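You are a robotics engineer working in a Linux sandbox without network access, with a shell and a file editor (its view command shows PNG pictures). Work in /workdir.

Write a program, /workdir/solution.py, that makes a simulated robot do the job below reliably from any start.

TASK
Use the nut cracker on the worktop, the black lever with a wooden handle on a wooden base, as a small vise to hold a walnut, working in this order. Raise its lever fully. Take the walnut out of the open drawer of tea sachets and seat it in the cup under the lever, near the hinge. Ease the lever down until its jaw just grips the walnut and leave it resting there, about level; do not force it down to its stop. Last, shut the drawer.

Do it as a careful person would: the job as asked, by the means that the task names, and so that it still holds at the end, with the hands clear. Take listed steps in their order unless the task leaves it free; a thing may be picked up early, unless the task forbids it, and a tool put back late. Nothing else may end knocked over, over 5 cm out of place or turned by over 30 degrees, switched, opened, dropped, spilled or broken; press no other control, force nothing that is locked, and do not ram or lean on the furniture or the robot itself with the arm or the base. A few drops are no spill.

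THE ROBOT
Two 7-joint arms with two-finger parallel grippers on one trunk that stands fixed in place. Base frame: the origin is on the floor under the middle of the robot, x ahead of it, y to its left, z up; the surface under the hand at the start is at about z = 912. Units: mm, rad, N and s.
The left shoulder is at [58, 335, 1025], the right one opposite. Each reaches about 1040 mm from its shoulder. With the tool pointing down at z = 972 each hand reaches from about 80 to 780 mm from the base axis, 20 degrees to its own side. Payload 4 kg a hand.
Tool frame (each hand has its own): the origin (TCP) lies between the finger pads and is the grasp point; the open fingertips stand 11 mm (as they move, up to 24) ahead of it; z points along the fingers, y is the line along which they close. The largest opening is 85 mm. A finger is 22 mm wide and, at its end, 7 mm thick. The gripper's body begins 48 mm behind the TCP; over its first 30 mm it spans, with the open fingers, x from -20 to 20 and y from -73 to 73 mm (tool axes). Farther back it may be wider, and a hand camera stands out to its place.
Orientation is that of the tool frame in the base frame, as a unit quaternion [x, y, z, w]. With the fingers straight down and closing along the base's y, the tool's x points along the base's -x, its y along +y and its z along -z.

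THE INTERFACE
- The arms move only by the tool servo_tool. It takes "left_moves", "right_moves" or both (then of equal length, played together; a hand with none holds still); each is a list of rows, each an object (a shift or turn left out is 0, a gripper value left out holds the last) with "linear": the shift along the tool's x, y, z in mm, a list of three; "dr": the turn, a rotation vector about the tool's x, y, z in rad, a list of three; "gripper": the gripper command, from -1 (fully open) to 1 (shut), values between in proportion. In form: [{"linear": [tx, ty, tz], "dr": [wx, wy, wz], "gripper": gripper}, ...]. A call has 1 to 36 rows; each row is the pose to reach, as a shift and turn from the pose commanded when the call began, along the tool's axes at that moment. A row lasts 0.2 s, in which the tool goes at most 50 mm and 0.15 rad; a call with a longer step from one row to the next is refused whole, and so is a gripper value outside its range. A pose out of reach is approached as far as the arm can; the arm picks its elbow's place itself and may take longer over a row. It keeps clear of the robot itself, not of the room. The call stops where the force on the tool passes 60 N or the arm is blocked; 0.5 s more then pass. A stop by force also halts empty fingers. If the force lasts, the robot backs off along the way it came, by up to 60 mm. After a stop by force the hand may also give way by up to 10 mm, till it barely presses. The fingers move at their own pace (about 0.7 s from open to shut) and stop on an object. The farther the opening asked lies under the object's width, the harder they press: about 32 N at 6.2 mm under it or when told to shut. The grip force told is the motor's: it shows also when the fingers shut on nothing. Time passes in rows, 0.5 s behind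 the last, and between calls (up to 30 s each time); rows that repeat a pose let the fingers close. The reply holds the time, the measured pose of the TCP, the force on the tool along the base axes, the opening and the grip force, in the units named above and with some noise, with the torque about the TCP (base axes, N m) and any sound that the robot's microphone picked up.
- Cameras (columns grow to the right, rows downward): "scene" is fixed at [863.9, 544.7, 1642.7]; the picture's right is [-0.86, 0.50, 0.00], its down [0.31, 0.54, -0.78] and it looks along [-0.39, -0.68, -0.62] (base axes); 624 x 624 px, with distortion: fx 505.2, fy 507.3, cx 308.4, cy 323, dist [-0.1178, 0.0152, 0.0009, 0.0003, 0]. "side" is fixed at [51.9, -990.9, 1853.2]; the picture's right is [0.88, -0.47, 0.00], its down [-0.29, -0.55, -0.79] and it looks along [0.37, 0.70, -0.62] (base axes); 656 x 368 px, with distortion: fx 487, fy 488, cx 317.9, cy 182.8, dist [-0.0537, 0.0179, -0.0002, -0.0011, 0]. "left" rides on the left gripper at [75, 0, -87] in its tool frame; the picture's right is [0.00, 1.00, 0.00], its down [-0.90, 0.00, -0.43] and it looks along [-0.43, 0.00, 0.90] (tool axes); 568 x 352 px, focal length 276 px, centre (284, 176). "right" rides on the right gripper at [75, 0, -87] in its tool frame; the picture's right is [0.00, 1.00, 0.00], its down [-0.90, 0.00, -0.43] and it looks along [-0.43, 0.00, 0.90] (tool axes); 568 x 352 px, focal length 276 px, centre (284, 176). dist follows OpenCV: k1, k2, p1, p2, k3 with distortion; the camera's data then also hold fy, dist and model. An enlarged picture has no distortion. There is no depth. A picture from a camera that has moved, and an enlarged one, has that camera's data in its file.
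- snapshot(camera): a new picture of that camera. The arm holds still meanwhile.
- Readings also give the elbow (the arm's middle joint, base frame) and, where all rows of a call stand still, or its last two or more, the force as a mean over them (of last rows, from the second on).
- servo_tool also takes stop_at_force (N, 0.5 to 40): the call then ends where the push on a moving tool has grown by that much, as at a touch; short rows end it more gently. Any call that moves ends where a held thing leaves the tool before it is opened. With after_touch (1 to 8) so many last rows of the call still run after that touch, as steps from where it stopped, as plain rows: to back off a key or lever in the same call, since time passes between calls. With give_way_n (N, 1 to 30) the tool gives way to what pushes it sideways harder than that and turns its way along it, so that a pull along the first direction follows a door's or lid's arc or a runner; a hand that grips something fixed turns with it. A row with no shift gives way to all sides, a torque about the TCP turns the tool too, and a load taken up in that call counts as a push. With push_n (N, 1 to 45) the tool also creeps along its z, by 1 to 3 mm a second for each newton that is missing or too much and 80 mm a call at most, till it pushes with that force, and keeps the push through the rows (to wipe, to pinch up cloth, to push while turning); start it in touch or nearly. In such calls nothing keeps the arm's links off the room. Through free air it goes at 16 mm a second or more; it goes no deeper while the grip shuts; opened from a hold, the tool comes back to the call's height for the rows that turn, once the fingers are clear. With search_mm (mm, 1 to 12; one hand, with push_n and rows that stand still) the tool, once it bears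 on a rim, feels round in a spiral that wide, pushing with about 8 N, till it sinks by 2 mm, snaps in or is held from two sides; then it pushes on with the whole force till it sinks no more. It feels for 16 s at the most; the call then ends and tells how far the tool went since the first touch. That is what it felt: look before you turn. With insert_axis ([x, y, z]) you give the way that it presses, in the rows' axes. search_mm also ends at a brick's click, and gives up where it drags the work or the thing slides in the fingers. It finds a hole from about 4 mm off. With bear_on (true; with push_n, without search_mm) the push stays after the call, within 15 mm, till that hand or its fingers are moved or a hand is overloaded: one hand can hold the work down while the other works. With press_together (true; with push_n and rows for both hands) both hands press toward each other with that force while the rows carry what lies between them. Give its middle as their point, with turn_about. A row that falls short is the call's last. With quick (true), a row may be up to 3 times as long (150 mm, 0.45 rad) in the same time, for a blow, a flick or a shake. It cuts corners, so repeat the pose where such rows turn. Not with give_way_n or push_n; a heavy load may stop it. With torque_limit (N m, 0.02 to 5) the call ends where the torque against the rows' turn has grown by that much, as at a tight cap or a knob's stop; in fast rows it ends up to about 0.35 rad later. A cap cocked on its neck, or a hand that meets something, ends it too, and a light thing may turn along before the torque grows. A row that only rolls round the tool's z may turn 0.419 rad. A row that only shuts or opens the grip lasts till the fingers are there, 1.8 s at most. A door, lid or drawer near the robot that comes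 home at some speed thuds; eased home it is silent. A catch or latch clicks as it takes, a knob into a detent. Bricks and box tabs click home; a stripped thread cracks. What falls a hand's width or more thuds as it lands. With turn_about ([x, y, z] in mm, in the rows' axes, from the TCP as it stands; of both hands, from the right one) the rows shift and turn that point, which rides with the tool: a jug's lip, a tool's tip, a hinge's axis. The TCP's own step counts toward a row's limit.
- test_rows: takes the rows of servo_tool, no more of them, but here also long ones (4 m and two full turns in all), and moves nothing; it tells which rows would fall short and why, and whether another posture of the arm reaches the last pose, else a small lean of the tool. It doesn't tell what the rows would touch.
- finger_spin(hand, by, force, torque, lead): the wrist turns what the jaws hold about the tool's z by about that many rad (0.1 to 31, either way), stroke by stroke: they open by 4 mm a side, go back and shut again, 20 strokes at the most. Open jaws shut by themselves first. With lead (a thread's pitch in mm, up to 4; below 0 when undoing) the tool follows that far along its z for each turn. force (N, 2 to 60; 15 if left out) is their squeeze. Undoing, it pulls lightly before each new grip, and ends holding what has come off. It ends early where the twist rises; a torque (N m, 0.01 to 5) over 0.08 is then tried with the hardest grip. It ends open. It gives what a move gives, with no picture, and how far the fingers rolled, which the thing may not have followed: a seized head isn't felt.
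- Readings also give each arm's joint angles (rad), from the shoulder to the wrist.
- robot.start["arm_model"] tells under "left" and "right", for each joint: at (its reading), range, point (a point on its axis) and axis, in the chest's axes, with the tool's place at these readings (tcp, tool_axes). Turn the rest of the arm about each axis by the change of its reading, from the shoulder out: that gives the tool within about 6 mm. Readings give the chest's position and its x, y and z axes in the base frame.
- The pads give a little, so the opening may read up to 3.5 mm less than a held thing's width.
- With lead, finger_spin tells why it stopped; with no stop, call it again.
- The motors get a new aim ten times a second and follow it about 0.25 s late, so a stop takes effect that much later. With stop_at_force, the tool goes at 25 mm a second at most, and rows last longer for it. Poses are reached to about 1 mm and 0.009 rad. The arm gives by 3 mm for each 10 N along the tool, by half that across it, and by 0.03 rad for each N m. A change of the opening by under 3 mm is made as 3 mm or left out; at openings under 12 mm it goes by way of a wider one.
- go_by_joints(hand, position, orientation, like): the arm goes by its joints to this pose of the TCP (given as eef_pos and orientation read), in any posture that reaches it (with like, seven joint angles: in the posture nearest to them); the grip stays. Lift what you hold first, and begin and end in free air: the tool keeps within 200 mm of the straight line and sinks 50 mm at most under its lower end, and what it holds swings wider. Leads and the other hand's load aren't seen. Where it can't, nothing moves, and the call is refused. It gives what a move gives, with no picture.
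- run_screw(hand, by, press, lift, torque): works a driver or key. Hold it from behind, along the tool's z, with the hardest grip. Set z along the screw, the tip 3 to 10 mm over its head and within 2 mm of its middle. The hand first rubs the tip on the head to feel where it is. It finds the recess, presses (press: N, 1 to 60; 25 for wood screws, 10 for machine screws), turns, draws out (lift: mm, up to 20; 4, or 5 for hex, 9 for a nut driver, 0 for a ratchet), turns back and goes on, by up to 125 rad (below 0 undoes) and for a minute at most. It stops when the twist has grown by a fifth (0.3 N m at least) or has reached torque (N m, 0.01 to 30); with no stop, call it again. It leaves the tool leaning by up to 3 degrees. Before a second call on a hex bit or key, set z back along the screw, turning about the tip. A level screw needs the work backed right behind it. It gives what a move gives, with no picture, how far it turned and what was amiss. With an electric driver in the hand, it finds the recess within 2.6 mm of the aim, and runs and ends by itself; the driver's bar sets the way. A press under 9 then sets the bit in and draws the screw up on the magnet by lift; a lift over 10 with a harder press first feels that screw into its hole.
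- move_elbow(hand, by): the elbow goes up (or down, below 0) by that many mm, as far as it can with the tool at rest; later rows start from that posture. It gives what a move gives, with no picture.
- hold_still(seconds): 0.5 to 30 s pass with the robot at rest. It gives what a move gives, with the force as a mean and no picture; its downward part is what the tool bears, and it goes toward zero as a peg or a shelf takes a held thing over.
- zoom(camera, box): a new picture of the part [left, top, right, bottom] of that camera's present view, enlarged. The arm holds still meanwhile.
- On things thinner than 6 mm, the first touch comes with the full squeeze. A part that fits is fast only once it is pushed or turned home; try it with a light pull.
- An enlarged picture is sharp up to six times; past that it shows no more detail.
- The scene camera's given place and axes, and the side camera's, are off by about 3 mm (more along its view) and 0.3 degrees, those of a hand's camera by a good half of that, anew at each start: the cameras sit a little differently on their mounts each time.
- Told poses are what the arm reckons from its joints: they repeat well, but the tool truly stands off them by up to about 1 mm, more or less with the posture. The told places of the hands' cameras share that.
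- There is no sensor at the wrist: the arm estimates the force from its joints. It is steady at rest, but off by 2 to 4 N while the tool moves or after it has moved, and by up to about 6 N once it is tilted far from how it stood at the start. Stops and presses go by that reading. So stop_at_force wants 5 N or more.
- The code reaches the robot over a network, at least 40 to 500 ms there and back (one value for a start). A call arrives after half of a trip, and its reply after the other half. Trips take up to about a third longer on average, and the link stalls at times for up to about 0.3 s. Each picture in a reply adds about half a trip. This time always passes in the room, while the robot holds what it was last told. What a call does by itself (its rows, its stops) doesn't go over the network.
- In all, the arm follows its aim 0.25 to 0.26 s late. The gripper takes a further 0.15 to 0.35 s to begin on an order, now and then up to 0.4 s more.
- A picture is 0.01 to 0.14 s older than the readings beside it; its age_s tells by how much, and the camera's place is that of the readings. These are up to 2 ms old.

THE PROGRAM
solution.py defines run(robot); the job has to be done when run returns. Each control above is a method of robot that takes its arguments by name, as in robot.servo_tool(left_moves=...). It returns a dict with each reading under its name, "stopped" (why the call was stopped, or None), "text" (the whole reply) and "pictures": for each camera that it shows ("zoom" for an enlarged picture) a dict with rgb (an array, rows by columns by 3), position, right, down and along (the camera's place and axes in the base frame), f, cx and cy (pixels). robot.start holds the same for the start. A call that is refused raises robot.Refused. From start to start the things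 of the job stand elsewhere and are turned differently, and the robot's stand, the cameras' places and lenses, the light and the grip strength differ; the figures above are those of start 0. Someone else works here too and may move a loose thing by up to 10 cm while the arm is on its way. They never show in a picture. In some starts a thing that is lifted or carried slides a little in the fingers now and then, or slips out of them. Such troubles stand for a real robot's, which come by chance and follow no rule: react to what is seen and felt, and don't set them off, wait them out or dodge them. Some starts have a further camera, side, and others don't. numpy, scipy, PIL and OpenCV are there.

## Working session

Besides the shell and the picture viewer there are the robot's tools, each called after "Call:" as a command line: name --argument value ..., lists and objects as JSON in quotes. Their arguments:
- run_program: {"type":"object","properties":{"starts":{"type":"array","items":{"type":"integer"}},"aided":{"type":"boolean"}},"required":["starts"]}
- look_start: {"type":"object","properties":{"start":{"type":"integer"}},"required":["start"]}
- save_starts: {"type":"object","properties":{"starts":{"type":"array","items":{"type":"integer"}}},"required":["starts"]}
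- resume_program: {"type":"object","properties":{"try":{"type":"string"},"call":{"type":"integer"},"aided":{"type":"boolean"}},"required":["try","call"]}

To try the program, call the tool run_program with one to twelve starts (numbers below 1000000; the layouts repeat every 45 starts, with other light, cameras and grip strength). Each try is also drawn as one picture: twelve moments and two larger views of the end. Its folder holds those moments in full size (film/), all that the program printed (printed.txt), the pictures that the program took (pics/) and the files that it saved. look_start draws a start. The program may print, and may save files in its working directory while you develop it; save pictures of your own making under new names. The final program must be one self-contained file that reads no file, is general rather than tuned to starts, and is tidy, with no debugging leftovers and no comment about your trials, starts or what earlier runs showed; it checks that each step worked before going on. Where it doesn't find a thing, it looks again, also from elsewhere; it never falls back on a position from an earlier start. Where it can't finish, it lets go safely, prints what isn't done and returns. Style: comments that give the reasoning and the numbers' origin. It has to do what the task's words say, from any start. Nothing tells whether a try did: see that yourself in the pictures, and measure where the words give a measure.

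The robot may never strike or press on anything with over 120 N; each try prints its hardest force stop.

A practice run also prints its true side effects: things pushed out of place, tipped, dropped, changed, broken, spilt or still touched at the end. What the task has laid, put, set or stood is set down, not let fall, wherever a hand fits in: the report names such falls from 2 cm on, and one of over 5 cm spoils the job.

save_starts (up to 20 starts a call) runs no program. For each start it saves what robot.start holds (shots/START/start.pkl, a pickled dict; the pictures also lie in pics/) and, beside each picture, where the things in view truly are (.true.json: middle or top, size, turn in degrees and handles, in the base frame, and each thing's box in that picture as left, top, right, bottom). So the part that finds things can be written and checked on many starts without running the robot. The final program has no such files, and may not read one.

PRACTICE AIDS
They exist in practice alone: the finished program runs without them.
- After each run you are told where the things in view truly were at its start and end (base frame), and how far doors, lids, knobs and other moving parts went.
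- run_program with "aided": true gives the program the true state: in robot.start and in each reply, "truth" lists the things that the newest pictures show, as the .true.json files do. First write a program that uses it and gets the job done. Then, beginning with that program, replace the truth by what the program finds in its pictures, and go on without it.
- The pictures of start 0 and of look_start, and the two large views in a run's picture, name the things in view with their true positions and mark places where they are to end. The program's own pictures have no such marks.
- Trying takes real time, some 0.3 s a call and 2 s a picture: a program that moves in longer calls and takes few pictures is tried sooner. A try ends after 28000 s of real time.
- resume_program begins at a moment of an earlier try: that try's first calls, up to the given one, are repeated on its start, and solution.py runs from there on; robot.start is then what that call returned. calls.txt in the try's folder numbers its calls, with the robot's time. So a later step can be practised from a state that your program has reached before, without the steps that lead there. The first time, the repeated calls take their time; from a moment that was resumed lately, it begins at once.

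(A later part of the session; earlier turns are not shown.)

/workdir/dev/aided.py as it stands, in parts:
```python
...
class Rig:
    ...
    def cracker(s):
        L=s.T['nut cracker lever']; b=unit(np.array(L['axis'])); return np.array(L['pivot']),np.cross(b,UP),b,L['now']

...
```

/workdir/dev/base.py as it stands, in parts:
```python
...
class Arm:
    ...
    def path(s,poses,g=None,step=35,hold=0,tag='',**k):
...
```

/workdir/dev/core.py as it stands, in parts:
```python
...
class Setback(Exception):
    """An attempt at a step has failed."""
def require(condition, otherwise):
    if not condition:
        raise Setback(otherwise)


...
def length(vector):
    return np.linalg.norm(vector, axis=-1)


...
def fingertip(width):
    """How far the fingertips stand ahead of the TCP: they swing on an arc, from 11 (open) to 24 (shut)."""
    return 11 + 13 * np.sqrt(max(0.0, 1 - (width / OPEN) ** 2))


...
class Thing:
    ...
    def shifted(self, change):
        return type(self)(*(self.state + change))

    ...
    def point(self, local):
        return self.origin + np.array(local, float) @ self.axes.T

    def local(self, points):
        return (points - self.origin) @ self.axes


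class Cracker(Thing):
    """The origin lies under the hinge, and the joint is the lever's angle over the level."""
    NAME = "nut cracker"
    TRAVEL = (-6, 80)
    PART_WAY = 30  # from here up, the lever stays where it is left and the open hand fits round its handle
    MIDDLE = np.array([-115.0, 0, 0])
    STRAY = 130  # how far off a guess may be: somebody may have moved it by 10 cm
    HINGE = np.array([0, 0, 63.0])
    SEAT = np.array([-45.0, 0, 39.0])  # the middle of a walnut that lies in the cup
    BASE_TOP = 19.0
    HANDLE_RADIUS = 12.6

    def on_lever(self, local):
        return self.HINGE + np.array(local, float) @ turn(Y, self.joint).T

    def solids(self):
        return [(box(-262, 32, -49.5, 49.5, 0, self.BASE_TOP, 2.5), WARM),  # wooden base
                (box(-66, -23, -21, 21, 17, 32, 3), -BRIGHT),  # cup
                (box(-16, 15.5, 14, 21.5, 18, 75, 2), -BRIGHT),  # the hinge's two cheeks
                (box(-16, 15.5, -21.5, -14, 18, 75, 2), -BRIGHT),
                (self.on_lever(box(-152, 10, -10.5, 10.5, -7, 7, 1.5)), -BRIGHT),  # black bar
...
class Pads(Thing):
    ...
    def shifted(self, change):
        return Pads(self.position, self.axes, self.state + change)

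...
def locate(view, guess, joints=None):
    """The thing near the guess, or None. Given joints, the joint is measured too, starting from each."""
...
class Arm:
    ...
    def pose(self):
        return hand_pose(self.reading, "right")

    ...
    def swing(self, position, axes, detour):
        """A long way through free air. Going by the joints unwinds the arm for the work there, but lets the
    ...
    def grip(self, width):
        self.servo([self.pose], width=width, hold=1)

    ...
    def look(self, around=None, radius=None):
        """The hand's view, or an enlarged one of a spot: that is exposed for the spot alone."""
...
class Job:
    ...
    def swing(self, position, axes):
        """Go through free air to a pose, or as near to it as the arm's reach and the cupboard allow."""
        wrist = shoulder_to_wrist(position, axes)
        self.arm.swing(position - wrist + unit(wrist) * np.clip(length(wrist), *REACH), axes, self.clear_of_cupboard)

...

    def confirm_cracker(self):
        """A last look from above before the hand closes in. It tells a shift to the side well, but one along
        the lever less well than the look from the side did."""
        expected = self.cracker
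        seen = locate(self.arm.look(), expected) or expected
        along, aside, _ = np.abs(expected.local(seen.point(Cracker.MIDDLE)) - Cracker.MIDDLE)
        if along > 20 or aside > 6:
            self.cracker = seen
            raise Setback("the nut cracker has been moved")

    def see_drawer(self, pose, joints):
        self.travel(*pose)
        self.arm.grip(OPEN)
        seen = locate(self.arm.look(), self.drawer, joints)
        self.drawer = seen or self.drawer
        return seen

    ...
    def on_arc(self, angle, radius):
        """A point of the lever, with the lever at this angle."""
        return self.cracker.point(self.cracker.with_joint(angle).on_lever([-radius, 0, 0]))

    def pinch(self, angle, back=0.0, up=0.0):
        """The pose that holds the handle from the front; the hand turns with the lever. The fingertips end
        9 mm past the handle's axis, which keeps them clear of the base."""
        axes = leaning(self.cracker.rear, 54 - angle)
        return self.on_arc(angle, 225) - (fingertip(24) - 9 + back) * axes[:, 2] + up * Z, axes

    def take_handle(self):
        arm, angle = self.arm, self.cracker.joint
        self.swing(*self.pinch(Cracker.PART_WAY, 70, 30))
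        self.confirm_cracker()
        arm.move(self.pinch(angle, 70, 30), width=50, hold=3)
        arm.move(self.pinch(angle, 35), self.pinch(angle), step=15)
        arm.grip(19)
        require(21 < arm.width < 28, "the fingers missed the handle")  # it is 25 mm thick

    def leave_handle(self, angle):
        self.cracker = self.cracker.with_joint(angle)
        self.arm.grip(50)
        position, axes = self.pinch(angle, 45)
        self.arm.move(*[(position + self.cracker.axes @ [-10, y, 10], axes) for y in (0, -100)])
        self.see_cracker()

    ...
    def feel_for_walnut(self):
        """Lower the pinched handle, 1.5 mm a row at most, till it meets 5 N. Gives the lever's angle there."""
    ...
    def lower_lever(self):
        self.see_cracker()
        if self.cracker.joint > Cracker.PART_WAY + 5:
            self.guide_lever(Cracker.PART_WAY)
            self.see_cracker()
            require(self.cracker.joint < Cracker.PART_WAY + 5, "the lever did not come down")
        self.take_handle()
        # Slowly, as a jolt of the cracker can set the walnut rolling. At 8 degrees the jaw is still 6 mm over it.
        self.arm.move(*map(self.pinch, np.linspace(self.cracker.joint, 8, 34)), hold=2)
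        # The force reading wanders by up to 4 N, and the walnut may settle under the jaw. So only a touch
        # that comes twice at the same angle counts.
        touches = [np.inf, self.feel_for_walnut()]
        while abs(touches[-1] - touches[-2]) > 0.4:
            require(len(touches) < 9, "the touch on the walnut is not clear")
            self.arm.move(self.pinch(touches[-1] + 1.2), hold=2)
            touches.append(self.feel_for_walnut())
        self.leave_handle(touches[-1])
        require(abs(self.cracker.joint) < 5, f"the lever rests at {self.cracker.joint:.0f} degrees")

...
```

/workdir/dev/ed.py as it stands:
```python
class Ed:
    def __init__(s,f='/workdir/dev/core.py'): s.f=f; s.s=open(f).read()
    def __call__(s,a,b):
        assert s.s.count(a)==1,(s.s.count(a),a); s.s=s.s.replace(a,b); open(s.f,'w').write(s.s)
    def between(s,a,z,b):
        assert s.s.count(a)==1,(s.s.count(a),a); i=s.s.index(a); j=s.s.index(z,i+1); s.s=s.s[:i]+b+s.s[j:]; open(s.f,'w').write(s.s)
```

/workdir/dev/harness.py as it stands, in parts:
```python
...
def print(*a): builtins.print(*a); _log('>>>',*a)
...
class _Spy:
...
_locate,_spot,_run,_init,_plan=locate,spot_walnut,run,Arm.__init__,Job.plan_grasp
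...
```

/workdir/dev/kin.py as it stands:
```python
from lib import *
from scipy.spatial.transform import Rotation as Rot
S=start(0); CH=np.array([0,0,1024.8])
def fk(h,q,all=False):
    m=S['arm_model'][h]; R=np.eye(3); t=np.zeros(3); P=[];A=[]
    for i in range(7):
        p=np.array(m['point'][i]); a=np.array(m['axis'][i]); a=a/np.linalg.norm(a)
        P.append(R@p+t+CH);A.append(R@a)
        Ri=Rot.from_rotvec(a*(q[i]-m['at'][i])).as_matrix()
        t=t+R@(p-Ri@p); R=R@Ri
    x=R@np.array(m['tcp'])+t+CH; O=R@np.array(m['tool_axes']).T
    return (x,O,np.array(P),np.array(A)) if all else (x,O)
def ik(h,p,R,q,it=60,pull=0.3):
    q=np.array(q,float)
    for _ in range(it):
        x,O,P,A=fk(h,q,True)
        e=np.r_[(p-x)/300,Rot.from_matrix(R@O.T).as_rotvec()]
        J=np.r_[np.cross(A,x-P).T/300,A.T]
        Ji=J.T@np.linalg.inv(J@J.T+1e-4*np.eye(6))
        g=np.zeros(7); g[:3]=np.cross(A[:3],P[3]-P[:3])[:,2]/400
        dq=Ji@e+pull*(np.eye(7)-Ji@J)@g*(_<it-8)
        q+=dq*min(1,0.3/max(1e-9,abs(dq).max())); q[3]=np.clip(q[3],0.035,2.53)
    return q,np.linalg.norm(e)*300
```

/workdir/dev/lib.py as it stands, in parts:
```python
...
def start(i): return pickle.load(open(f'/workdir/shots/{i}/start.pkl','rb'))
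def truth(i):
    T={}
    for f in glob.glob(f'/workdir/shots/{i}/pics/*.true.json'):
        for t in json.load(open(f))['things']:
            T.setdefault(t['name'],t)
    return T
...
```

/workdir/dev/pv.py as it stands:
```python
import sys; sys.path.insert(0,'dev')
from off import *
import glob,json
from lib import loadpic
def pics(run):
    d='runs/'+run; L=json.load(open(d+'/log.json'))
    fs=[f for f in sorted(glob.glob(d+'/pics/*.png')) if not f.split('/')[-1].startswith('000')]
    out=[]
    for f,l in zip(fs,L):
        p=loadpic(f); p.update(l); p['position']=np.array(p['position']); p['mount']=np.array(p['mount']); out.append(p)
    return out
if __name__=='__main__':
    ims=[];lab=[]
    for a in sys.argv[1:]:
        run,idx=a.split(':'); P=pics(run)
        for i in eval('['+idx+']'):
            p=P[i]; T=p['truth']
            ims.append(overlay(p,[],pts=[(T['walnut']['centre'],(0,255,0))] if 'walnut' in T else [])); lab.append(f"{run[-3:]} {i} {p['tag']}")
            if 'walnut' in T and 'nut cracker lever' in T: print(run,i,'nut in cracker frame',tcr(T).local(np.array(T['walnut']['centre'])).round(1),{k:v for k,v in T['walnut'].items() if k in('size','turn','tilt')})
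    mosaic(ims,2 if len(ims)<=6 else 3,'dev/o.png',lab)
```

```bash
cd /workdir; cat > /tmp/e1.py <<'EOF'
import sys; sys.path.insert(0,'/workdir/dev')
from ed import Ed
rep=Ed()
rep.between('    def confirm_cracker(self):','    def see_drawer','''    def confirm_cracker(self):
        """A last look from above before the hand closes in on the handle."""
        expected, handle = self.cracker, np.array([-Cracker.GRIP, 0, 0])
        seen = locate(self.arm.look(), expected) or expected
        along, aside, _ = expected.local(seen.point(handle)) - handle
        if abs(along) > 20 or abs(aside) > 8:
            self.cracker = seen
            raise Setback("the nut cracker has been moved")
        # Along the lever the look from the side was the better one. Across it both are good to about 1 mm.
        self.cracker = expected.shifted([*(aside / 2 * expected.left[:2]), 0, 0])

''')
rep('''    HANDLE_RADIUS = 12.6
''','''    HANDLE_RADIUS = 12.6
    GRIP = 225  # from the hinge to where the handle is pinched
''')
rep('return self.on_arc(angle, 225) - (fingertip(24)','return self.on_arc(angle, Cracker.GRIP) - (fingertip(24)')
rep('''        self.swing(*self.pinch(Cracker.PART_WAY, 70, 30))
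''','''        self.swing(*self.pinch(20, 70, 75))  # from here the camera sees the cracker up to its hinge
''')
rep.between('        # The force reading wanders by up to 4 N, and the walnut','        require(abs(self.cracker.joint) < 5','''        # One light touch is all it gets: pressed again and again, the walnut could roll from under the jaw.
        # But the force reading wanders by up to 4 N, so a stop higher than a walnut reaches does not count.
        for _ in range(4):
            angle = self.feel_for_walnut()
            if angle < 4:
                break
        self.leave_handle(angle)
''')
EOF
python3 /tmp/e1.py; export OMP_NUM_THREADS=1; cat dev/sim.py | head -120
```

```text
"""kinematic dry run of core.py with true positions; prints least clearances"""
import sys,traceback; sys.path.insert(0,'dev')
import numpy as np, core as C
from core import *
from lib import start,truth,K
from off import tcr,tdr
from kin import fk,ik
from multiprocessing import Pool
LIM=np.array(start(0)['arm_model']['right']['range'])
def prism(pts,z0,z1): return np.array([[x,y,z] for x,y in pts for z in(z0,z1)],float)
FIX={'cupboard':box(298,620,-445,700,331,1100),'toaster':prism([(301,-84),(357,-168),(590,-30),(520,60)],0,185),
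 'micro':prism([(299,40),(60,402),(400,620),(620,250)],0,262),'tall':box(-900,-388,60,700,-900,1200),'tap':box(350,600,-1100,-1010,0,330),'wall':box(590,700,-1500,700,0,1200)}
def hull(p): return np.unique(ConvexHull(p).equations.round(6),axis=0)
def dist(P,H): return (P@H[:,:3].T+H[:,3]).max(1)
SK={}
def hand(w):
    w=round(w/5)*5
    if w not in SK:
        s=skin(finger_solids(w)+HAND_BODY); SK[w]=s[(np.arange(len(s))%3==0)|(s[:,2]>-30)]
    return SK[w]
def who(): return '.'.join([f.name for f in traceback.extract_stack() if hasattr(Job,f.name) and f.name not in('__init__','swing')][-2:])
class Fake:
    class Refused(Exception): pass
    def __init__(s,i,dc=(0,0,0),nut=None):
        s.start=dict(start(i)); T=truth(i); s.dr=tdr(T); s.cr=tcr(T); s.nut=np.array(T['walnut']['centre'])
        s.cr=Cracker(*(s.cr.origin+s.dr.axes@[dc[0],dc[1],0])[:2],s.cr.state[2]+dc[2],-6)
        s.q=np.array(s.start['right_joint angles']); s.w=85; s.res={}; s.fix={n:hull(s.dr.point(p)) for n,p in FIX.items()}; s.notes=[]; s.n=0; s.drop=nut; s.log=[]
        s.start['pictures']={}
    def reading(s,stopped=None):
        p,R=fk('right',s.q); s.n+=1; s.log.append((who(),K(p).round().tolist(),s.q.round(1).tolist()))
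        return {'right_eef_pos':p,'right_orientation':Rotation.from_matrix(R).as_quat(),'right_width':s.w,'right_joint angles':s.q.copy(),'stopped':stopped}
    def check(s,q,kind):
        p,R,P,A=fk('right',q,True); w=who(); H=p+hand(s.w)@R.T
        L=np.concatenate([np.linspace(P[1],P[3],8),np.linspace(P[3],P[5],8)])
        obs=dict(s.fix); cr=s.cr.with_joint(s.job.cracker.joint if s.job.cracker else -6)
        if kind=='go' or any(k in w for k in('let_go','shut_drawer')) or w=='seat_walnut':
            for k,(sol,_) in enumerate(cr.solids()):
                if k in(0,4,5): obs['cracker%d'%k]=hull(cr.point(sol))
        if kind=='go':
            for k,(sol,_) in enumerate(s.dr.with_joint(s.job.drawer.joint).solids()):
                if k in(0,1,2,5): obs['drawer%d'%k]=hull(s.dr.point(sol))
        for n,h in obs.items():
            d=min(dist(H,h).min(),dist(L,h).min()-50); n=n.rstrip('0123456789')
            if d<s.res.get((n,w,kind),1e9): s.res[n,w,kind]=d
        m=min((q-LIM[:,0]).min(),(LIM[:,1]-q).min())
        if m<0.03 and s.n>3: s.notes.append(f'limit {w} {np.argmin(np.minimum(q-LIM[:,0],LIM[:,1]-q))}{"-+"[int((q-LIM[:,0]).min()>0.03)]}')
    def go_by_joints(s,hand,position,orientation,like):
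        if hand=='left': return s.reading()
        q,e=ik('right',np.array(position),Rotation.from_quat(orientation).as_matrix(),like,it=25,pull=0)
        if e>2: s.notes.append(f'go short {who()} {e:.0f}')
        if np.abs(q-s.q)[:6].max()>1.2 or abs(q-s.q)[6]>3.3: s.notes.append(f'big step {who()} {(q-s.q).round(1)}')
        for t in np.linspace(0,1,int(np.abs(q-s.q).max()/0.12)+2)[1:]: s.check(s.q+t*(q-s.q),'go')
        a,b,m=fk('right',s.q)[0],fk('right',q)[0],fk('right',(q+s.q)/2)[0]; k=('bow',who(),'go'); s.res[k]=min(s.res.get(k,99),60-length(m-(a+b)/2))
        s.q=q; return s.reading()
    def servo_tool(s,right_moves,stop_at_force=None):
        p,R=fk('right',s.q); w=who(); j=s.job; last=p
        for r in right_moves:
            if 'gripper' in r:
                g=(1-r['gripper'])/2*85; s.w=25 if g<20 and 'take_handle' in w else 32 if 20<g<23 else g
            t=p+R@r['linear']; O=R@Rotation.from_rotvec(r['dr']).as_matrix()
            if stop_at_force and 'feel_for' in w and (t+O@[0,0,14.5])[2]<WORKTOP+63-2: return s.reading('touch')
            if stop_at_force and 'shut_drawer' in w and s.dr.local(t+O[:,2]*24)[0]>13.5: return s.reading('touch')
            s.q,e=ik('right',t,O,s.q,it=5,pull=0)
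            if e>3: s.notes.append(f'short {w} {e:.0f}')
            if length(t-last)>12 or r is right_moves[-1]: s.check(s.q,'se'); last=t
        if j.in_hand is not None:
            p,R=fk('right',s.q); s.nut=p+R@j.in_hand
            if s.drop is not None and s.nut[2]>WORKTOP: s.nut=s.dr.point([*s.drop,NUT]); s.drop=None; s.w=20
        return s.reading()
def dry(arg):
    R=Fake(*arg); init=Job.__init__
    class J(Job):
        def __init__(s,r): init(s,r); R.job=s
        def find(s,guess,views=()): return R.cr.with_joint(guess.joint) if isinstance(guess,Cracker) else R.dr
        def check_hold(s): pass
        def see_walnut(s,around,radius,least):
            if np.abs(around-R.nut)[:2].max()<radius and (around[2]<WORKTOP)==(R.nut[2]<WORKTOP): s.nut=R.nut.copy(); return True
    C.Job=J; Arm.look=Arm.calibrate=lambda s,*a:type('V',(),{'at':lambda s,p:p*0})()
    C.locate=lambda v,g,j=None: R.cr.with_joint(g.joint) if isinstance(g,Cracker) else g
    C.print=lambda t: R.notes.append(t[:70]) if not t.startswith('Done') else None
    C.run(R); C.Job=Job
    return arg,R.res,sorted(set(R.notes)),R.n,R.log
def report(args,thr=40):
    out=Pool().map(dry,args); W={}
    for a,res,notes,n,log in out:
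        for k,d in res.items(): W.setdefault(k,[]).append((d,a))
        notes=list({n.rstrip('0123456789 ') if 'short' in n else n:n for n in notes if 'slipp' not in n}.values())
        if notes: print(a,notes[:5])
    for k,v in sorted(W.items()):
        v.sort(key=lambda x:x[0])
        if v[0][0]<thr: print(k,sum(d<0 for d,_ in v),' '.join(f"{d:.0f}@{a[0] if len(a)==1 else a}" for d,a in v[:4]))
    print('calls',np.mean([o[3] for o in out])); return out
if __name__=='__main__':
    report([(i,) for i in range(45)])
```

```bash
cd /workdir; export OMP_NUM_THREADS=1; time python3 dev/sim.py 2>&1 | tail -50 | cut -c1-200
```

```text
(26,) ['short seat_walnut 3']
('bow', 'survey', 'go') 0 30@2 30@19 42@1 45@23
('cracker', 'lower_lever.take_handle', 'go') 0 34@10 34@20 34@30 34@36
('cupboard', 'lower_lever', 'se') 0 31@17 49@9 66@22 73@16
('cupboard', 'lower_lever.guide_lever', 'go') 0 30@27 30@32 30@19 30@23
('cupboard', 'lower_lever.guide_lever', 'se') 0 40@7 40@42 40@35 40@1
('cupboard', 'lower_lever.take_handle', 'go') 0 32@24 33@37 34@17 34@9
('cupboard', 'lower_lever.take_handle', 'se') 0 17@17 35@9 52@22 59@16
('cupboard', 'raise_lever', 'se') 0 17@17 35@9 52@22 59@16
('cupboard', 'raise_lever.guide_lever', 'se') 0 37@1 37@2 37@40 37@7
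('cupboard', 'raise_lever.leave_handle', 'se') 0 17@17 35@9 52@22 59@16
('cupboard', 'raise_lever.take_handle', 'go') 0 30@2 31@40 31@24 36@43
('cupboard', 'seat_walnut', 'se') 0 24@17 32@9 39@22 44@16
('cupboard', 'seat_walnut.set_in_cup', 'se') 0 39@17 44@9 53@22 57@16
('cupboard', 'see_cracker.travel', 'go') 0 11@5 11@3 11@44 12@26
('cupboard', 'see_drawer.travel', 'go') 0 37@17 39@1 39@28 39@9
calls 122.91111111111111
real	1m31.864s
user	2m48.230s
sys	0m1.368s
```

```bash
cd /workdir; cat > dev/faults.py <<'EOF'

# ======== fault injection (development only) ========
_FAULTS=FAULTLIST
_F={}
_carry,_confirm,_seew,_pick,_set,_take,_guide,_raise=Job.carry,Job.confirm_cracker,Job.see_walnut,Job.pick_walnut,Job.set_in_cup,Job.take_handle,Job.guide_lever,Job.raise_lever
def _once(name):
    if _F.get('f')==name: _F['f']=None; print('INJECT',name); return True
def _drop(self): self.arm.grip(46); self.arm.grip(22)
def carry(self,*st,**o):
    _F['n']=_F.get('n',0)+1
    if _F['n']==1 and len(st)==4:
        for name,k in (('drop_low',2),('drop_high',3),('drop_top',4)):
            if _once(name):
                _carry(self,*st[:k],**o); _drop(self); return _carry(self,*st[min(k,3):],**o)
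    if _F['n']==2 and _once('drop_mid'):
        _carry(self,((self.nut+st[0][0])/2,self.arm.pose[1]),**o); _drop(self)
    if _F['n']==3 and _once('drop_front'): _drop(self)
    if _F['n']==4 and _once('drop_base'): _drop(self)
    if _F['n']==2 and _once('slide'): self.in_hand=self.in_hand-7*(self.arm.pose[1].T@-Z)
    return _carry(self,*st,**o)
Job.carry=carry
def _shift(self,d,h=0): self.cracker=self.cracker.shifted([*(self.cracker.axes@d)[:2],h,0])
def raise_lever(self):
    if _once('cr_early'): _shift(self,[-50,80,0],10)
    return _raise(self)
Job.raise_lever=raise_lever
def take_handle(self):
    if _once('cr_take'): _shift(self,[-60,-70,0],-8)
    return _take(self)
Job.take_handle=take_handle
def pick_walnut(self):
    if _once('nut_moved'): self.nut=self.nut+self.drawer.axes@[-20,-45*np.sign(self.drawer.local(self.nut)[1]),0]
    return _pick(self)
Job.pick_walnut=pick_walnut
_findw=Job.find_walnut
def find_walnut(self):
    _findw(self)
    if _once('cr_carry'): _shift(self,[-50,60,0],8)
Job.find_walnut=find_walnut
def run(robot):
    from zlib import crc32
    _F['f']=_FAULTS[KEY]
    _run(_Spy(robot))
EOF
cat > dev/mkf.py <<'EOF'
# usage: mkf.py start:fault ...   (keyed by the walnut's and the cracker's true place at the start; aided runs only)
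import sys; sys.path.insert(0,'/workdir/dev')
from lib import truth
tab={}
for a in sys.argv[1:]:
    s,f=a.split(':'); T=truth(int(s)%45); tab[tuple(round(x) for x in T['walnut']['centre'][:2])]=f
key="min(_FAULTS,key=lambda k:length(np.array(k)-[t for t in robot.start['truth'] if t['name']=='walnut'][0]['centre'][:2]))"
open('/workdir/solution.py','w').write(open('/workdir/dev/core.py').read()+open('/workdir/dev/harness.py').read()+open('/workdir/dev/faults.py').read().replace('FAULTLIST',repr(tab)).replace('KEY',key))
print(tab)
EOF
python3 dev/mkf.py 0:drop_low 1:drop_high 2:drop_top 3:drop_mid 4:drop_front 5:drop_base; python3 -c "import ast;ast.parse(open('/workdir/solution.py').read())"
```

```text
{(643, 124): 'drop_low', (741, 218): 'drop_high', (689, 178): 'drop_top', (739, 156): 'drop_mid', (752, 124): 'drop_front', (761, 206): 'drop_base'}
```

Call:
run_program --starts '[0,1,2,3,4,5]' --aided true

```text
start 0: the program ran to its end; ended at 336 s after 174 calls; force stops 0; side effects: none; picture: runs/021_start0/film.png
truly, at the start (base frame, mm): nut cracker lever middle [543.0, -287.0, 961.0], turned to -6.0 degrees (shut -6.0, open 80.0); walnut middle [643.0, 124.0, 766.0], turned -122.0 degrees; nut cracker cup top [607.0, -351.0, 935.0], turned -135.0 degrees; toaster drawer middle [670.0, 103.0, 771.0], slid to 250.0 (shut 0.0, open 340.0); tea sachet middle [540.0, 131.0, 749.0], turned -132.0 degrees; tea sachet middle [592.0, 182.0, 749.0], turned -135.0 degrees; tea sachet middle [641.0, 234.0, 749.0], turned -134.0 degrees; nut cracker middle [558.0, -302.0, 950.0], turned -135.0 degrees; tea sachet middle [597.0, 73.0, 749.0], turned -131.0 degrees; tea sachet middle [650.0, 125.0, 749.0], turned -132.0 degrees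; tea sachet middle [700.0, 174.0, 749.0], turned -137.0 degrees
truly, at the end (base frame, mm): nut cracker lever middle [543.0, -288.0, 974.0], turned to -0.6 degrees (shut -6.0, open 80.0); walnut middle [606.0, -362.0, 951.0], turned 147.0 degrees; nut cracker cup top [608.0, -352.0, 935.0], turned -135.0 degrees; toaster drawer middle [847.0, -74.0, 771.0], slid to -0.0 (shut 0.0, open 340.0); tea sachet middle [722.0, -50.0, 749.0], turned -132.0 degrees; tea sachet middle [773.0, 1.0, 749.0], turned -135.0 degrees; tea sachet middle [822.0, 53.0, 749.0], turned -134.0 degrees; dishwasher heavy button middle [424.0, -218.0, 806.0], slid to -0.0 (shut 0.0, open 2.0); tea sachet middle [778.0, -108.0, 749.0], turned -131.0 degrees; dishwasher normal button middle [395.0, -247.0, 806.0], slid to -0.0 (shut 0.0, open 2.0)
truly, parts that move: nut cracker lever turns from -6 (shut) to 80 (open) degrees: -6 at the start, -6 to 80 on the way, -0.6 at the end; toaster drawer slides from 0 (shut) to 340 (open) mm: 250 at the start, -0 to 250 on the way, -0 at the end; dishwasher quick button slides from 0 (shut) to 2 (open) mm: -0 at the start, -0 to -0 on the way, -0 at the end; dishwasher normal button slides from 0 (shut) to 2 (open) mm: -0 at the start, -0 to -0 on the way, -0 at the end; dishwasher heavy button slides from 0 (shut) to 2 (open) mm: -0 at the start, -0 to -0 on the way, -0 at the end; dishwasher cancel button slides from 0 (shut) to 2 (open) mm: -0 at the start, -0 to -0 on the way, -0 at the end; dishwasher start button slides from 0 (shut) to 2 (open) mm: -0 at the start, -0 to -0 on the way, -0 at the end; browning dial turns from 0 (shut) to 180 (open) degrees: 90 at the start, 90 to 90 on the way, 90 at the end
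INJECT drop_low
Could not seat the walnut in the cup at this attempt: the walnut slipped out of the fingers.
Done: the lever rests on the walnut at -0.8 degrees, and the drawer is shut.

start 1: the program ran to its end; ended at 392 s after 194 calls; force stops 0; side effects: none; picture: runs/021_start1/film.png
truly, at the start (base frame, mm): nut cracker lever middle [654.0, -176.0, 961.0], turned to -6.0 degrees (shut -6.0, open 80.0); walnut middle [741.0, 218.0, 766.0], turned 113.0 degrees; nut cracker cup top [718.0, -240.0, 935.0], turned -135.0 degrees; toaster drawer middle [705.0, 138.0, 771.0], slid to 250.0 (shut 0.0, open 340.0); dishwasher cancel button middle [346.0, -296.0, 806.0], slid to -0.0 (shut 0.0, open 2.0); dishwasher start button middle [300.0, -342.0, 806.0], slid to -0.0 (shut 0.0, open 2.0); dishwasher quick button middle [402.0, -240.0, 806.0], slid to -0.0 (shut 0.0, open 2.0); dishwasher normal button middle [431.0, -211.0, 806.0], slid to -0.0 (shut 0.0, open 2.0); dishwasher heavy button middle [459.0, -183.0, 806.0], slid to -0.0 (shut 0.0, open 2.0); nut cracker middle [669.0, -191.0, 950.0], turned -135.0 degrees; lemon middle [645.0, -549.0, 935.0], turned -133.0 degrees
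truly, at the end (base frame, mm): nut cracker lever middle [653.0, -179.0, 966.0], turned to -3.6 degrees (shut -6.0, open 80.0); walnut middle [721.0, -246.0, 950.0], turned 49.0 degrees; nut cracker cup top [717.0, -243.0, 935.0], turned -135.0 degrees; toaster drawer middle [882.0, -38.0, 771.0], slid to -0.0 (shut 0.0, open 340.0); tea sachet middle [755.0, -12.0, 749.0], turned -132.0 degrees; tea sachet middle [806.0, 39.0, 749.0], turned -135.0 degrees; tea sachet middle [855.0, 91.0, 749.0], turned -134.0 degrees; nut cracker middle [667.0, -193.0, 950.0], turned -135.0 degrees; dishwasher heavy button middle [459.0, -183.0, 806.0], slid to -0.0 (shut 0.0, open 2.0); tea sachet middle [811.0, -70.0, 749.0], turned -131.0 degrees; dishwasher normal button middle [431.0, -211.0, 806.0], slid to -0.0 (shut 0.0, open 2.0)
truly, parts that move: nut cracker lever turns from -6 (shut) to 80 (open) degrees: -6 at the start, -6 to 80 on the way, -3.6 at the end; toaster drawer slides from 0 (shut) to 340 (open) mm: 250 at the start, -0 to 250 on the way, -0 at the end; dishwasher cancel button slides from 0 (shut) to 2 (open) mm: -0 at the start, -0 to -0 on the way, -0 at the end; dishwasher start button slides from 0 (shut) to 2 (open) mm: -0 at the start, -0 to -0 on the way, -0 at the end; dishwasher quick button slides from 0 (shut) to 2 (open) mm: -0 at the start, -0 to -0 on the way, -0 at the end; dishwasher normal button slides from 0 (shut) to 2 (open) mm: -0 at the start, -0 to -0 on the way, -0 at the end; dishwasher heavy button slides from 0 (shut) to 2 (open) mm: -0 at the start, -0 to -0 on the way, -0 at the end; browning dial turns from 0 (shut) to 180 (open) degrees: 90 at the start, 90 to 90 on the way, 90 at the end
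INJECT drop_high
Could not seat the walnut in the cup at this attempt: the walnut slipped out of the fingers.
Done: the lever rests on the walnut at -4.1 degrees, and the drawer is shut.

start 2: the program ran to its end; ended at 361 s after 174 calls; force stops 0; side effects: none; picture: runs/021_start2/film.png
truly, at the start (base frame, mm): nut cracker lever middle [632.0, -198.0, 961.0], turned to -6.0 degrees (shut -6.0, open 80.0); walnut middle [689.0, 178.0, 766.0], turned 133.0 degrees; nut cracker cup top [697.0, -262.0, 935.0], turned -135.0 degrees; toaster drawer middle [705.0, 138.0, 771.0], slid to 250.0 (shut 0.0, open 340.0); dishwasher cancel button middle [346.0, -296.0, 806.0], slid to -0.0 (shut 0.0, open 2.0); dishwasher start button middle [300.0, -342.0, 806.0], slid to -0.0 (shut 0.0, open 2.0); dishwasher quick button middle [402.0, -240.0, 806.0], slid to -0.0 (shut 0.0, open 2.0); dishwasher normal button middle [431.0, -211.0, 806.0], slid to -0.0 (shut 0.0, open 2.0); nut cracker middle [647.0, -212.0, 950.0], turned -135.0 degrees; dishwasher heavy button middle [459.0, -183.0, 806.0], slid to -0.0 (shut 0.0, open 2.0); lemon middle [623.0, -571.0, 935.0], turned -133.0 degrees
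truly, at the end (base frame, mm): nut cracker lever middle [635.0, -196.0, 972.0], turned to -1.2 degrees (shut -6.0, open 80.0); walnut middle [700.0, -254.0, 951.0], turned 31.0 degrees; nut cracker cup top [699.0, -261.0, 935.0], turned -136.0 degrees; toaster drawer middle [882.0, -38.0, 771.0], slid to -0.0 (shut 0.0, open 340.0); tea sachet middle [764.0, -22.0, 749.0], turned -132.0 degrees; tea sachet middle [811.0, 33.0, 749.0], turned -135.0 degrees; tea sachet middle [860.0, 85.0, 749.0], turned -134.0 degrees; nut cracker middle [650.0, -211.0, 950.0], turned -136.0 degrees; tea sachet middle [818.0, -77.0, 749.0], turned -131.0 degrees
truly, parts that move: nut cracker lever turns from -6 (shut) to 80 (open) degrees: -6 at the start, -6 to 80 on the way, -1.2 at the end; toaster drawer slides from 0 (shut) to 340 (open) mm: 250 at the start, -0 to 250 on the way, -0 at the end; dishwasher cancel button slides from 0 (shut) to 2 (open) mm: -0 at the start, -0 to -0 on the way, -0 at the end; dishwasher start button slides from 0 (shut) to 2 (open) mm: -0 at the start, -0 to -0 on the way, -0 at the end; dishwasher quick button slides from 0 (shut) to 2 (open) mm: -0 at the start, -0 to -0 on the way, -0 at the end; dishwasher normal button slides from 0 (shut) to 2 (open) mm: -0 at the start, -0 to -0 on the way, -0 at the end; dishwasher heavy button slides from 0 (shut) to 2 (open) mm: -0 at the start, -0 to -0 on the way, -0 at the end; browning dial turns from 0 (shut) to 180 (open) degrees: 90 at the start, 90 to 90 on the way, 90 at the end
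INJECT drop_top
Could not seat the walnut in the cup at this attempt: the walnut slipped out of the fingers.
Done: the lever rests on the walnut at -1.0 degrees, and the drawer is shut.

start 3: the program ran to its end; ended at 400 s after 168 calls; force stops 0; side effects: none; picture: runs/021_start3/film.png
truly, at the start (base frame, mm): nut cracker lever middle [606.0, -323.0, 961.0], turned to -6.0 degrees (shut -6.0, open 80.0); walnut middle [739.0, 156.0, 765.0], turned 174.0 degrees; nut cracker cup top [670.0, -387.0, 935.0], turned -135.0 degrees; toaster drawer middle [705.0, 138.0, 771.0], slid to 250.0 (shut 0.0, open 340.0)
truly, at the end (base frame, mm): nut cracker lever middle [606.0, -324.0, 976.0], turned to 0.6 degrees (shut -6.0, open 80.0); walnut middle [670.0, -398.0, 952.0], turned 172.0 degrees; nut cracker cup top [671.0, -389.0, 935.0], turned -135.0 degrees; toaster drawer middle [882.0, -38.0, 771.0], slid to -0.0 (shut 0.0, open 340.0); tea sachet middle [760.0, -17.0, 749.0], turned -132.0 degrees; tea sachet middle [811.0, 34.0, 749.0], turned -135.0 degrees; tea sachet middle [860.0, 86.0, 749.0], turned -134.0 degrees; dishwasher heavy button middle [459.0, -183.0, 806.0], slid to -0.0 (shut 0.0, open 2.0); dishwasher normal button middle [431.0, -211.0, 806.0], slid to -0.0 (shut 0.0, open 2.0); tea sachet middle [816.0, -76.0, 749.0], turned -131.0 degrees
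truly, parts that move: nut cracker lever turns from -6 (shut) to 80 (open) degrees: -6 at the start, -6 to 80 on the way, 0.6 at the end; toaster drawer slides from 0 (shut) to 340 (open) mm: 250 at the start, -0 to 250 on the way, -0 at the end; dishwasher quick button slides from 0 (shut) to 2 (open) mm: -0 at the start, -0 to -0 on the way, -0 at the end; dishwasher normal button slides from 0 (shut) to 2 (open) mm: -0 at the start, -0 to -0 on the way, -0 at the end; dishwasher cancel button slides from 0 (shut) to 2 (open) mm: -0 at the start, -0 to -0 on the way, -0 at the end; dishwasher heavy button slides from 0 (shut) to 2 (open) mm: -0 at the start, -0 to -0 on the way, -0 at the end; dishwasher start button slides from 0 (shut) to 2 (open) mm: -0 at the start, -0 to -0 on the way, -0 at the end; toaster cancel button slides from 0 (shut) to 2 (open) mm: -0 at the start, -0 to -0 on the way, -0 at the end
INJECT drop_mid
Could not seat the walnut in the cup at this attempt: the walnut slipped out of the fingers.
Done: the lever rests on the walnut at 0.1 degrees, and the drawer is shut.

start 4: the program ran to its end; ended at 329 s after 160 calls; force stops 0; side effects: none; picture: runs/021_start4/film.png
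truly, at the start (base frame, mm): nut cracker lever middle [534.0, -322.0, 961.0], turned to -6.0 degrees (shut -6.0, open 80.0); walnut middle [752.0, 124.0, 766.0], turned -133.0 degrees; nut cracker cup top [598.0, -386.0, 935.0], turned -135.0 degrees; toaster drawer middle [705.0, 68.0, 771.0], slid to 250.0 (shut 0.0, open 340.0); tea sachet middle [576.0, 96.0, 749.0], turned -132.0 degrees; tea sachet middle [627.0, 147.0, 749.0], turned -135.0 degrees; nut cracker middle [548.0, -336.0, 950.0], turned -135.0 degrees; tea sachet middle [676.0, 199.0, 749.0], turned -134.0 degrees; tea sachet middle [632.0, 38.0, 749.0], turned -131.0 degrees
truly, at the end (base frame, mm): nut cracker lever middle [536.0, -323.0, 968.0], turned to -2.9 degrees (shut -6.0, open 80.0); walnut middle [598.0, -383.0, 950.0], turned -162.0 degrees; nut cracker cup top [600.0, -387.0, 935.0], turned -135.0 degrees; toaster drawer middle [882.0, -109.0, 771.0], slid to -0.0 (shut 0.0, open 340.0); tea sachet middle [756.0, -84.0, 749.0], turned -132.0 degrees; tea sachet middle [807.0, -33.0, 749.0], turned -135.0 degrees; tea sachet middle [856.0, 19.0, 749.0], turned -134.0 degrees; tea sachet middle [812.0, -142.0, 749.0], turned -131.0 degrees
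truly, parts that move: nut cracker lever turns from -6 (shut) to 80 (open) degrees: -6 at the start, -6 to 80 on the way, -2.9 at the end; toaster drawer slides from 0 (shut) to 340 (open) mm: 250 at the start, -0 to 250 on the way, -0 at the end; dishwasher quick button slides from 0 (shut) to 2 (open) mm: -0 at the start, -0 to -0 on the way, -0 at the end; dishwasher normal button slides from 0 (shut) to 2 (open) mm: -0 at the start, -0 to -0 on the way, -0 at the end; dishwasher cancel button slides from 0 (shut) to 2 (open) mm: -0 at the start, -0 to -0 on the way, -0 at the end; dishwasher start button slides from 0 (shut) to 2 (open) mm: -0 at the start, -0 to -0 on the way, -0 at the end; browning dial turns from 0 (shut) to 180 (open) degrees: 90 at the start, 90 to 90 on the way, 90 at the end; toaster cancel button slides from 0 (shut) to 2 (open) mm: -0 at the start, -0 to -0 on the way, -0 at the end
INJECT drop_front
Could not seat the walnut in the cup at this attempt: the walnut slipped out of the fingers.
Done: the lever rests on the walnut at -3.2 degrees, and the drawer is shut.

start 5: the program ran to its end; ended at 389 s after 162 calls; force stops 0; side effects: none; picture: runs/021_start5/film.png
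truly, at the start (base frame, mm): nut cracker lever middle [609.0, -326.0, 961.0], turned to -6.0 degrees (shut -6.0, open 80.0); walnut middle [761.0, 206.0, 766.0], turned -111.0 degrees; nut cracker cup top [673.0, -390.0, 935.0], turned -135.0 degrees; toaster drawer middle [705.0, 138.0, 771.0], slid to 250.0 (shut 0.0, open 340.0)
truly, at the end (base frame, mm): nut cracker lever middle [608.0, -327.0, 968.0], turned to -3.2 degrees (shut -6.0, open 80.0); walnut middle [672.0, -394.0, 950.0], turned 171.0 degrees; nut cracker cup top [673.0, -391.0, 935.0], turned -135.0 degrees; toaster drawer middle [882.0, -38.0, 771.0], slid to -0.0 (shut 0.0, open 340.0); tea sachet middle [759.0, -16.0, 749.0], turned -132.0 degrees; tea sachet middle [810.0, 35.0, 749.0], turned -135.0 degrees; tea sachet middle [859.0, 87.0, 749.0], turned -134.0 degrees; dishwasher heavy button middle [459.0, -183.0, 806.0], slid to -0.0 (shut 0.0, open 2.0); tea sachet middle [815.0, -75.0, 749.0], turned -131.0 degrees; dishwasher normal button middle [431.0, -211.0, 806.0], slid to -0.0 (shut 0.0, open 2.0)
truly, parts that move: nut cracker lever turns from -6 (shut) to 80 (open) degrees: -6 at the start, -6 to 80 on the way, -3.2 at the end; toaster drawer slides from 0 (shut) to 340 (open) mm: 250 at the start, -0 to 250 on the way, -0 at the end; dishwasher quick button slides from 0 (shut) to 2 (open) mm: -0 at the start, -0 to -0 on the way, -0 at the end; dishwasher cancel button slides from 0 (shut) to 2 (open) mm: -0 at the start, -0 to -0 on the way, -0 at the end; dishwasher normal button slides from 0 (shut) to 2 (open) mm: -0 at the start, -0 to -0 on the way, -0 at the end; dishwasher heavy button slides from 0 (shut) to 2 (open) mm: -0 at the start, -0 to -0 on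 the way, -0 at the end; dishwasher start button slides from 0 (shut) to 2 (open) mm: -0 at the start, -0 to -0 on the way, -0 at the end; browning dial turns from 0 (shut) to 180 (open) degrees: 90 at the start, 90 to 90 on the way, 90 at the end
INJECT drop_base
Could not seat the walnut in the cup at this attempt: the walnut slipped out of the fingers.
Done: the lever rests on the walnut at -3.7 degrees, and the drawer is shut.
```

```bash
cd /workdir; cat dev/t8.py; python3 dev/t8.py runs/015* runs/019* runs/021* 2>&1 | cut -c1-220; python3 - <<'EOF'
import sys; sys.path.insert(0,'dev')
from lib import truth
for i in (0,1,2,3): print(truth(i)['walnut'])
print(truth(0)['nut cracker cup']); print(truth(0)['nut cracker lever'])
EOF
```

```text
import sys; sys.path.insert(0,'dev')
from pv import *
print('initial tilts',{i:truth(i)['walnut'].get('tilt') for i in range(45) if truth(i)['walnut'].get('tilt')})
for d in sorted(sum([glob.glob('runs/'+a+'*') for a in sys.argv[1:]],[])):
    try: L=json.load(open(d+'/log.json'))
    except: continue
    s=''; last=None
    for l in L:
        T=l['truth']
        if 'walnut' in T and 'walnut' in l['seen']:
            w=T['walnut']; k=(w.get('tilt'),)
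            if 'see_walnut' in l['tag'] and 'set_in_cup' in l['tag']: s+=f" |cup {tcr(T).local(np.array(w['centre'])).round()[:2]} t{w.get('tilt')}"; last=k
            elif 'check_hold' in l['tag']:
                R=np.array(l['pose'][1]); s+=f" |hand t{w.get('tilt')} w{l['width']} ax{(w['yaw']-bearing(R[:,1])+90)%180-90:.0f}"; last=k
            elif k!=last: s+=f" t{w.get('tilt')}"; last=k
    print(d[5:],int(d.split('start')[1])%45,s,'lever',L[-1]['truth']['nut cracker lever']['now'])
initial tilts {3: 15, 14: 22, 31: 19, 36: 12, 40: 14, 42: 11}
{'name': 'walnut', 'centre': [643.0, 124.0, 766.0], 'size': [36.0, 31.0, 31.0], 'yaw': -122.0, 'tilt': 0, 'foot_top_z': [751.0, 782.0], 'box': [314, 199, 323, 210]}
{'name': 'walnut', 'centre': [741.0, 218.0, 766.0], 'size': [36.0, 31.0, 31.0], 'yaw': 113.0, 'tilt': 0, 'foot_top_z': [751.0, 782.0], 'box': [213, 274, 222, 285]}
{'name': 'walnut', 'centre': [689.0, 178.0, 766.0], 'size': [36.0, 31.0, 31.0], 'yaw': 133.0, 'tilt': 0, 'foot_top_z': [751.0, 782.0], 'box': [260, 279, 270, 290]}
{'name': 'walnut', 'centre': [739.0, 156.0, 765.0], 'size': [36.0, 31.0, 31.0], 'yaw': 174.0, 'tilt': 15, 'foot_top_z': [745.0, 786.0], 'box': [304, 234, 315, 245]}
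{'name': 'nut cracker cup', 'top': [607.0, -351.0, 935.0], 'size': [40.0, 40.0], 'yaw': -135.0}
{'name': 'nut cracker lever', 'centre': [543.0, -287.0, 961.0], 'handles': [[493.0, -237.0, 953.0]], 'moves': 'turns', 'axis': [0.71, 0.71, 0.0], 'pivot': [639.0, -383.0, 975.0], 'now': -6.0, 'shut_open': [-6.0, 80.0], 'box': [314, 242, 418, 266]}
```

```bash
cd /workdir; python3 dev/t8.py 015 019 021 2>&1 | cut -c1-220; python3 dev/sm.py 021 | cut -c1-200 | head -80
```

```text
initial tilts {3: 15, 14: 22, 31: 19, 36: 12, 40: 14, 42: 11}
015_start104 14  t22 |hand t22 w32.4 ax-42 t0 |cup [-49.   4.] t0 t77 lever -3.5
015_start107 17  t0 |hand t5 w32.9 ax23 t27 |cup [-35.  -0.] t27 t44 lever -0.5
015_start110 20  t0 |hand t0 w29.2 ax72 |cup [-47.  -2.] t0 t1 lever -0.3
015_start112 22  t0 |hand t0 w29.0 ax71 |cup [-46.  -1.] t0 t1 lever -0.3
015_start121 31  t19 |hand t15 w31.7 ax-55 t14 t0 |cup [-44.   6.] t0 lever -0.4
015_start127 37  t0 |hand t0 w33.5 ax18 |cup [-42.   1.] t0 lever -0.4
015_start128 38  t0 |hand t1 w34.6 ax-15 t0 |cup [-49.  -1.] t0 t1 lever -0.3
015_start129 39  t0 |hand t6 w29.3 ax-72 t0 |cup [-40.   1.] t0 t1 lever -0.3
019_start130 40  t14 |hand t16 w32.6 ax-27 t0 |cup [-40.  -3.] t0 t1 lever -0.3
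019_start131 41  t0 |hand t2 w30.0 ax63 t0 |cup [-44.  -0.] t0 lever -0.4
019_start132 42  t11 |hand t10 w30.4 ax54 t0 |cup [-42.  -1.] t0 lever -0.4
019_start133 43  t0 |hand t0 w35.5 ax6 |cup [-43.   2.] t0 lever -0.4
019_start134 44  t0 |hand t0 w29.2 ax72 |cup [-44.  -0.] t0 t44 lever -0.6
019_start135 0  t0 |hand t10 w32.0 ax-28 t33 |cup [-36.   4.] t33 t32 t42 lever 1.9
019_start136 1  t0 |hand t1 w32.8 ax-22 t0 |cup [-40.  -2.] t0 t1 lever -0.4
019_start149 14  t22 |hand t23 w32.4 ax-39 t54 |cup [-37.  -2.] t54 t44 t77 lever -3.6
021_start0 0  t0 t159 |hand t160 w28.4 ax-71 t161 t180 |cup [-39.   4.] t180 t135 lever -0.6
021_start1 1  t0 t95 |hand t93 w32.8 ax5 t82 |cup [-40.   0.] t82 t81 lever -3.6
021_start2 2  t0 t78 |hand t77 w31.9 ax-14 t78 |cup [-44.  -0.] t78 t103 lever -1.2
021_start3 3  t15 t0 |hand t1 w33.2 ax-49 t0 |cup [-45.  -0.] t0 t43 lever 0.6
021_start4 4  t0 |hand t1 w29.2 ax-72 t78 |hand t77 w32.4 ax-24 t78 |cup [-42.  -2.] t78 t103 lever -2.9
021_start5 5  t0 |hand t0 w29.3 ax-70 t1 t78 |hand t79 w32.8 ax-53 t78 |cup [-43.  -2.] t78 t80 lever -3.2
== 021_start0 minsup 0.79 minsure 0.29 ['Done:t -0.8']
      >>> INJECT drop_low
      >>> Could not seat the walnut in the cup at this attempt: the walnut slipped out of the fingers.
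      pic9 find_walnut<find_walnut: locate NONE nut cracker
      pic10 see_walnut<find_walnut: nut 461 483 927 sure0.46 err 129.1 -39.8 162.4
      pic11 find_walnut<find_walnut: locate NONE nut cracker
      pic12 see_walnut<find_walnut: nut 456 485 927 sure0.40 err 124.6 -37.2 161.7
      pic14 see_walnut<find_walnut: nut 445 367 928 sure0.49 err 113.7 -155.5 162.9
      pic17 see_walnut<pick_walnut: nut 332 522 767 sure0.75 err 0.6 -0.7 1.6
      pic18 see_walnut<pick_walnut: nut 332 521 766 sure0.73 err 0.4 -1.2 1.5
      pic19 check_hold<bring_walnut: nut 569 282 966 sure0.29 err 0.2 -5.1 4.4
== 021_start1 minsup 0.76 minsure 0.36 ['Done:t -4.1']
      pic8 see_walnut<find_walnut: nut 376 678 766 sure0.81 err 5.7 -0.2 0.4
      pic9 see_walnut<pick_walnut: nut 375 678 766 sure0.79 err 5.6 0.1 -0.3
      pic10 see_walnut<pick_walnut: nut 375 676 769 sure0.64 err 5.2 -1.6 2.6
      >>> INJECT drop_high
      se bring_walnut.carry t171 p[374 626 972] F[-1 1 -1] w46.1  ['heard: thud']
      >>> Could not seat the walnut in the cup at this attempt: the walnut slipped out of the fingers.
      pic11 find_walnut<find_walnut: locate NONE nut cracker
      pic12 see_walnut<find_walnut: nut 446 606 926 sure0.47 err 91.1 -26.4 161.4
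      pic13 find_walnut<find_walnut: locate NONE nut cracker
      pic14 see_walnut<find_walnut: nut 446 609 927 sure0.50 err 90.7 -23.5 161.5
      pic15 find_walnut<find_walnut: nut cracker 727 337 h-45.4 j79.7 sup0.86 err 5.4 -0.8 h-0.8 j-0.3 (true 80.0)
      pic16 see_walnut<find_walnut: nut 634 366 948 sure0.45 err 279.2 -265.9 182.5
      pic21 check_hold<bring_walnut: nut 567 447 968 sure0.36 err 1.5 -0.5 1.8
      pic23 set_in_cup<seat_walnut: nut cracker 724 336 h-44.4 j79.7 sup0.76 err 1.7 -1.1 h0.2 j-0.3 (true 80.0)
      pic28 see_cracker<leave_handle: nut cracker 726 331 h-45.3 j-4.1 sup0.87 err 2.7 -4.7 h-0.7 j-0.5 (true -3.6)
== 021_start2 minsup 0.77 minsure 0.43 ['Done:t -1.0']
      >>> INJECT drop_top
      >>> Could not seat the walnut in the cup at this attempt: the walnut slipped out of the fingers.
      pic11 find_walnut<find_walnut: locate NONE nut cracker
      pic15 check_hold<bring_walnut: nut 598 422 968 sure0.43 err 0.7 -0.4 0.8
== 021_start3 minsup 0.79 minsure 0.42 ['Done:t 0.1 ']
      >>> INJECT drop_mid
      >>> Could not seat the walnut in the cup at this attempt: the walnut slipped out of the fingers.
      pic10 see_walnut<find_walnut: nut 625 237 945 sure0.43 err 139.5 -278.5 18.1
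      pic12 see_walnut<find_walnut: nut 621 232 948 sure0.42 err 135.2 -283.6 20.9
      pic17 check_hold<bring_walnut: nut 478 312 966 sure0.46 err 2.8 2.2 0.1
== 021_start4 minsup 0.66 minsure 0.37 ['Done:t -3.2']
      pic9 check_hold<bring_walnut: nut 617 257 967 sure0.37 err 2.1 -2.1 0.9
      >>> INJECT drop_front
      >>> Could not seat the walnut in the cup at this attempt: the walnut slipped out of the fingers.
      pic14 check_hold<bring_walnut: nut 589 262 967 sure0.46 err -0.7 0.2 2.1
      pic23 see_drawer<shut_drawer: drawer 493 646 h-45.0 j9.3 sup0.66 err -0.6 99.5 j9.3
== 021_start5 minsup 0.83 minsure 0.43 ['Done:t -3.7']
      pic9 check_hold<bring_walnut: nut 570 312 968 sure0.43 err 2.6 2.6 0.1
      >>> INJECT drop_base
      >>> Could not seat the walnut in the cup at this attempt: the walnut slipped out of the fingers.
      pic13 see_walnut<pick_walnut: nut 660 211 947 sure0.73 err 0.1 1.2 1.1
      pic14 see_walnut<pick_walnut: nut 659 211 947 sure0.75 err -0.4 1.2 0.9
      pic15 check_hold<bring_walnut: nut 650 211 977 sure0.60 err 0.6 0.5 0.2
```

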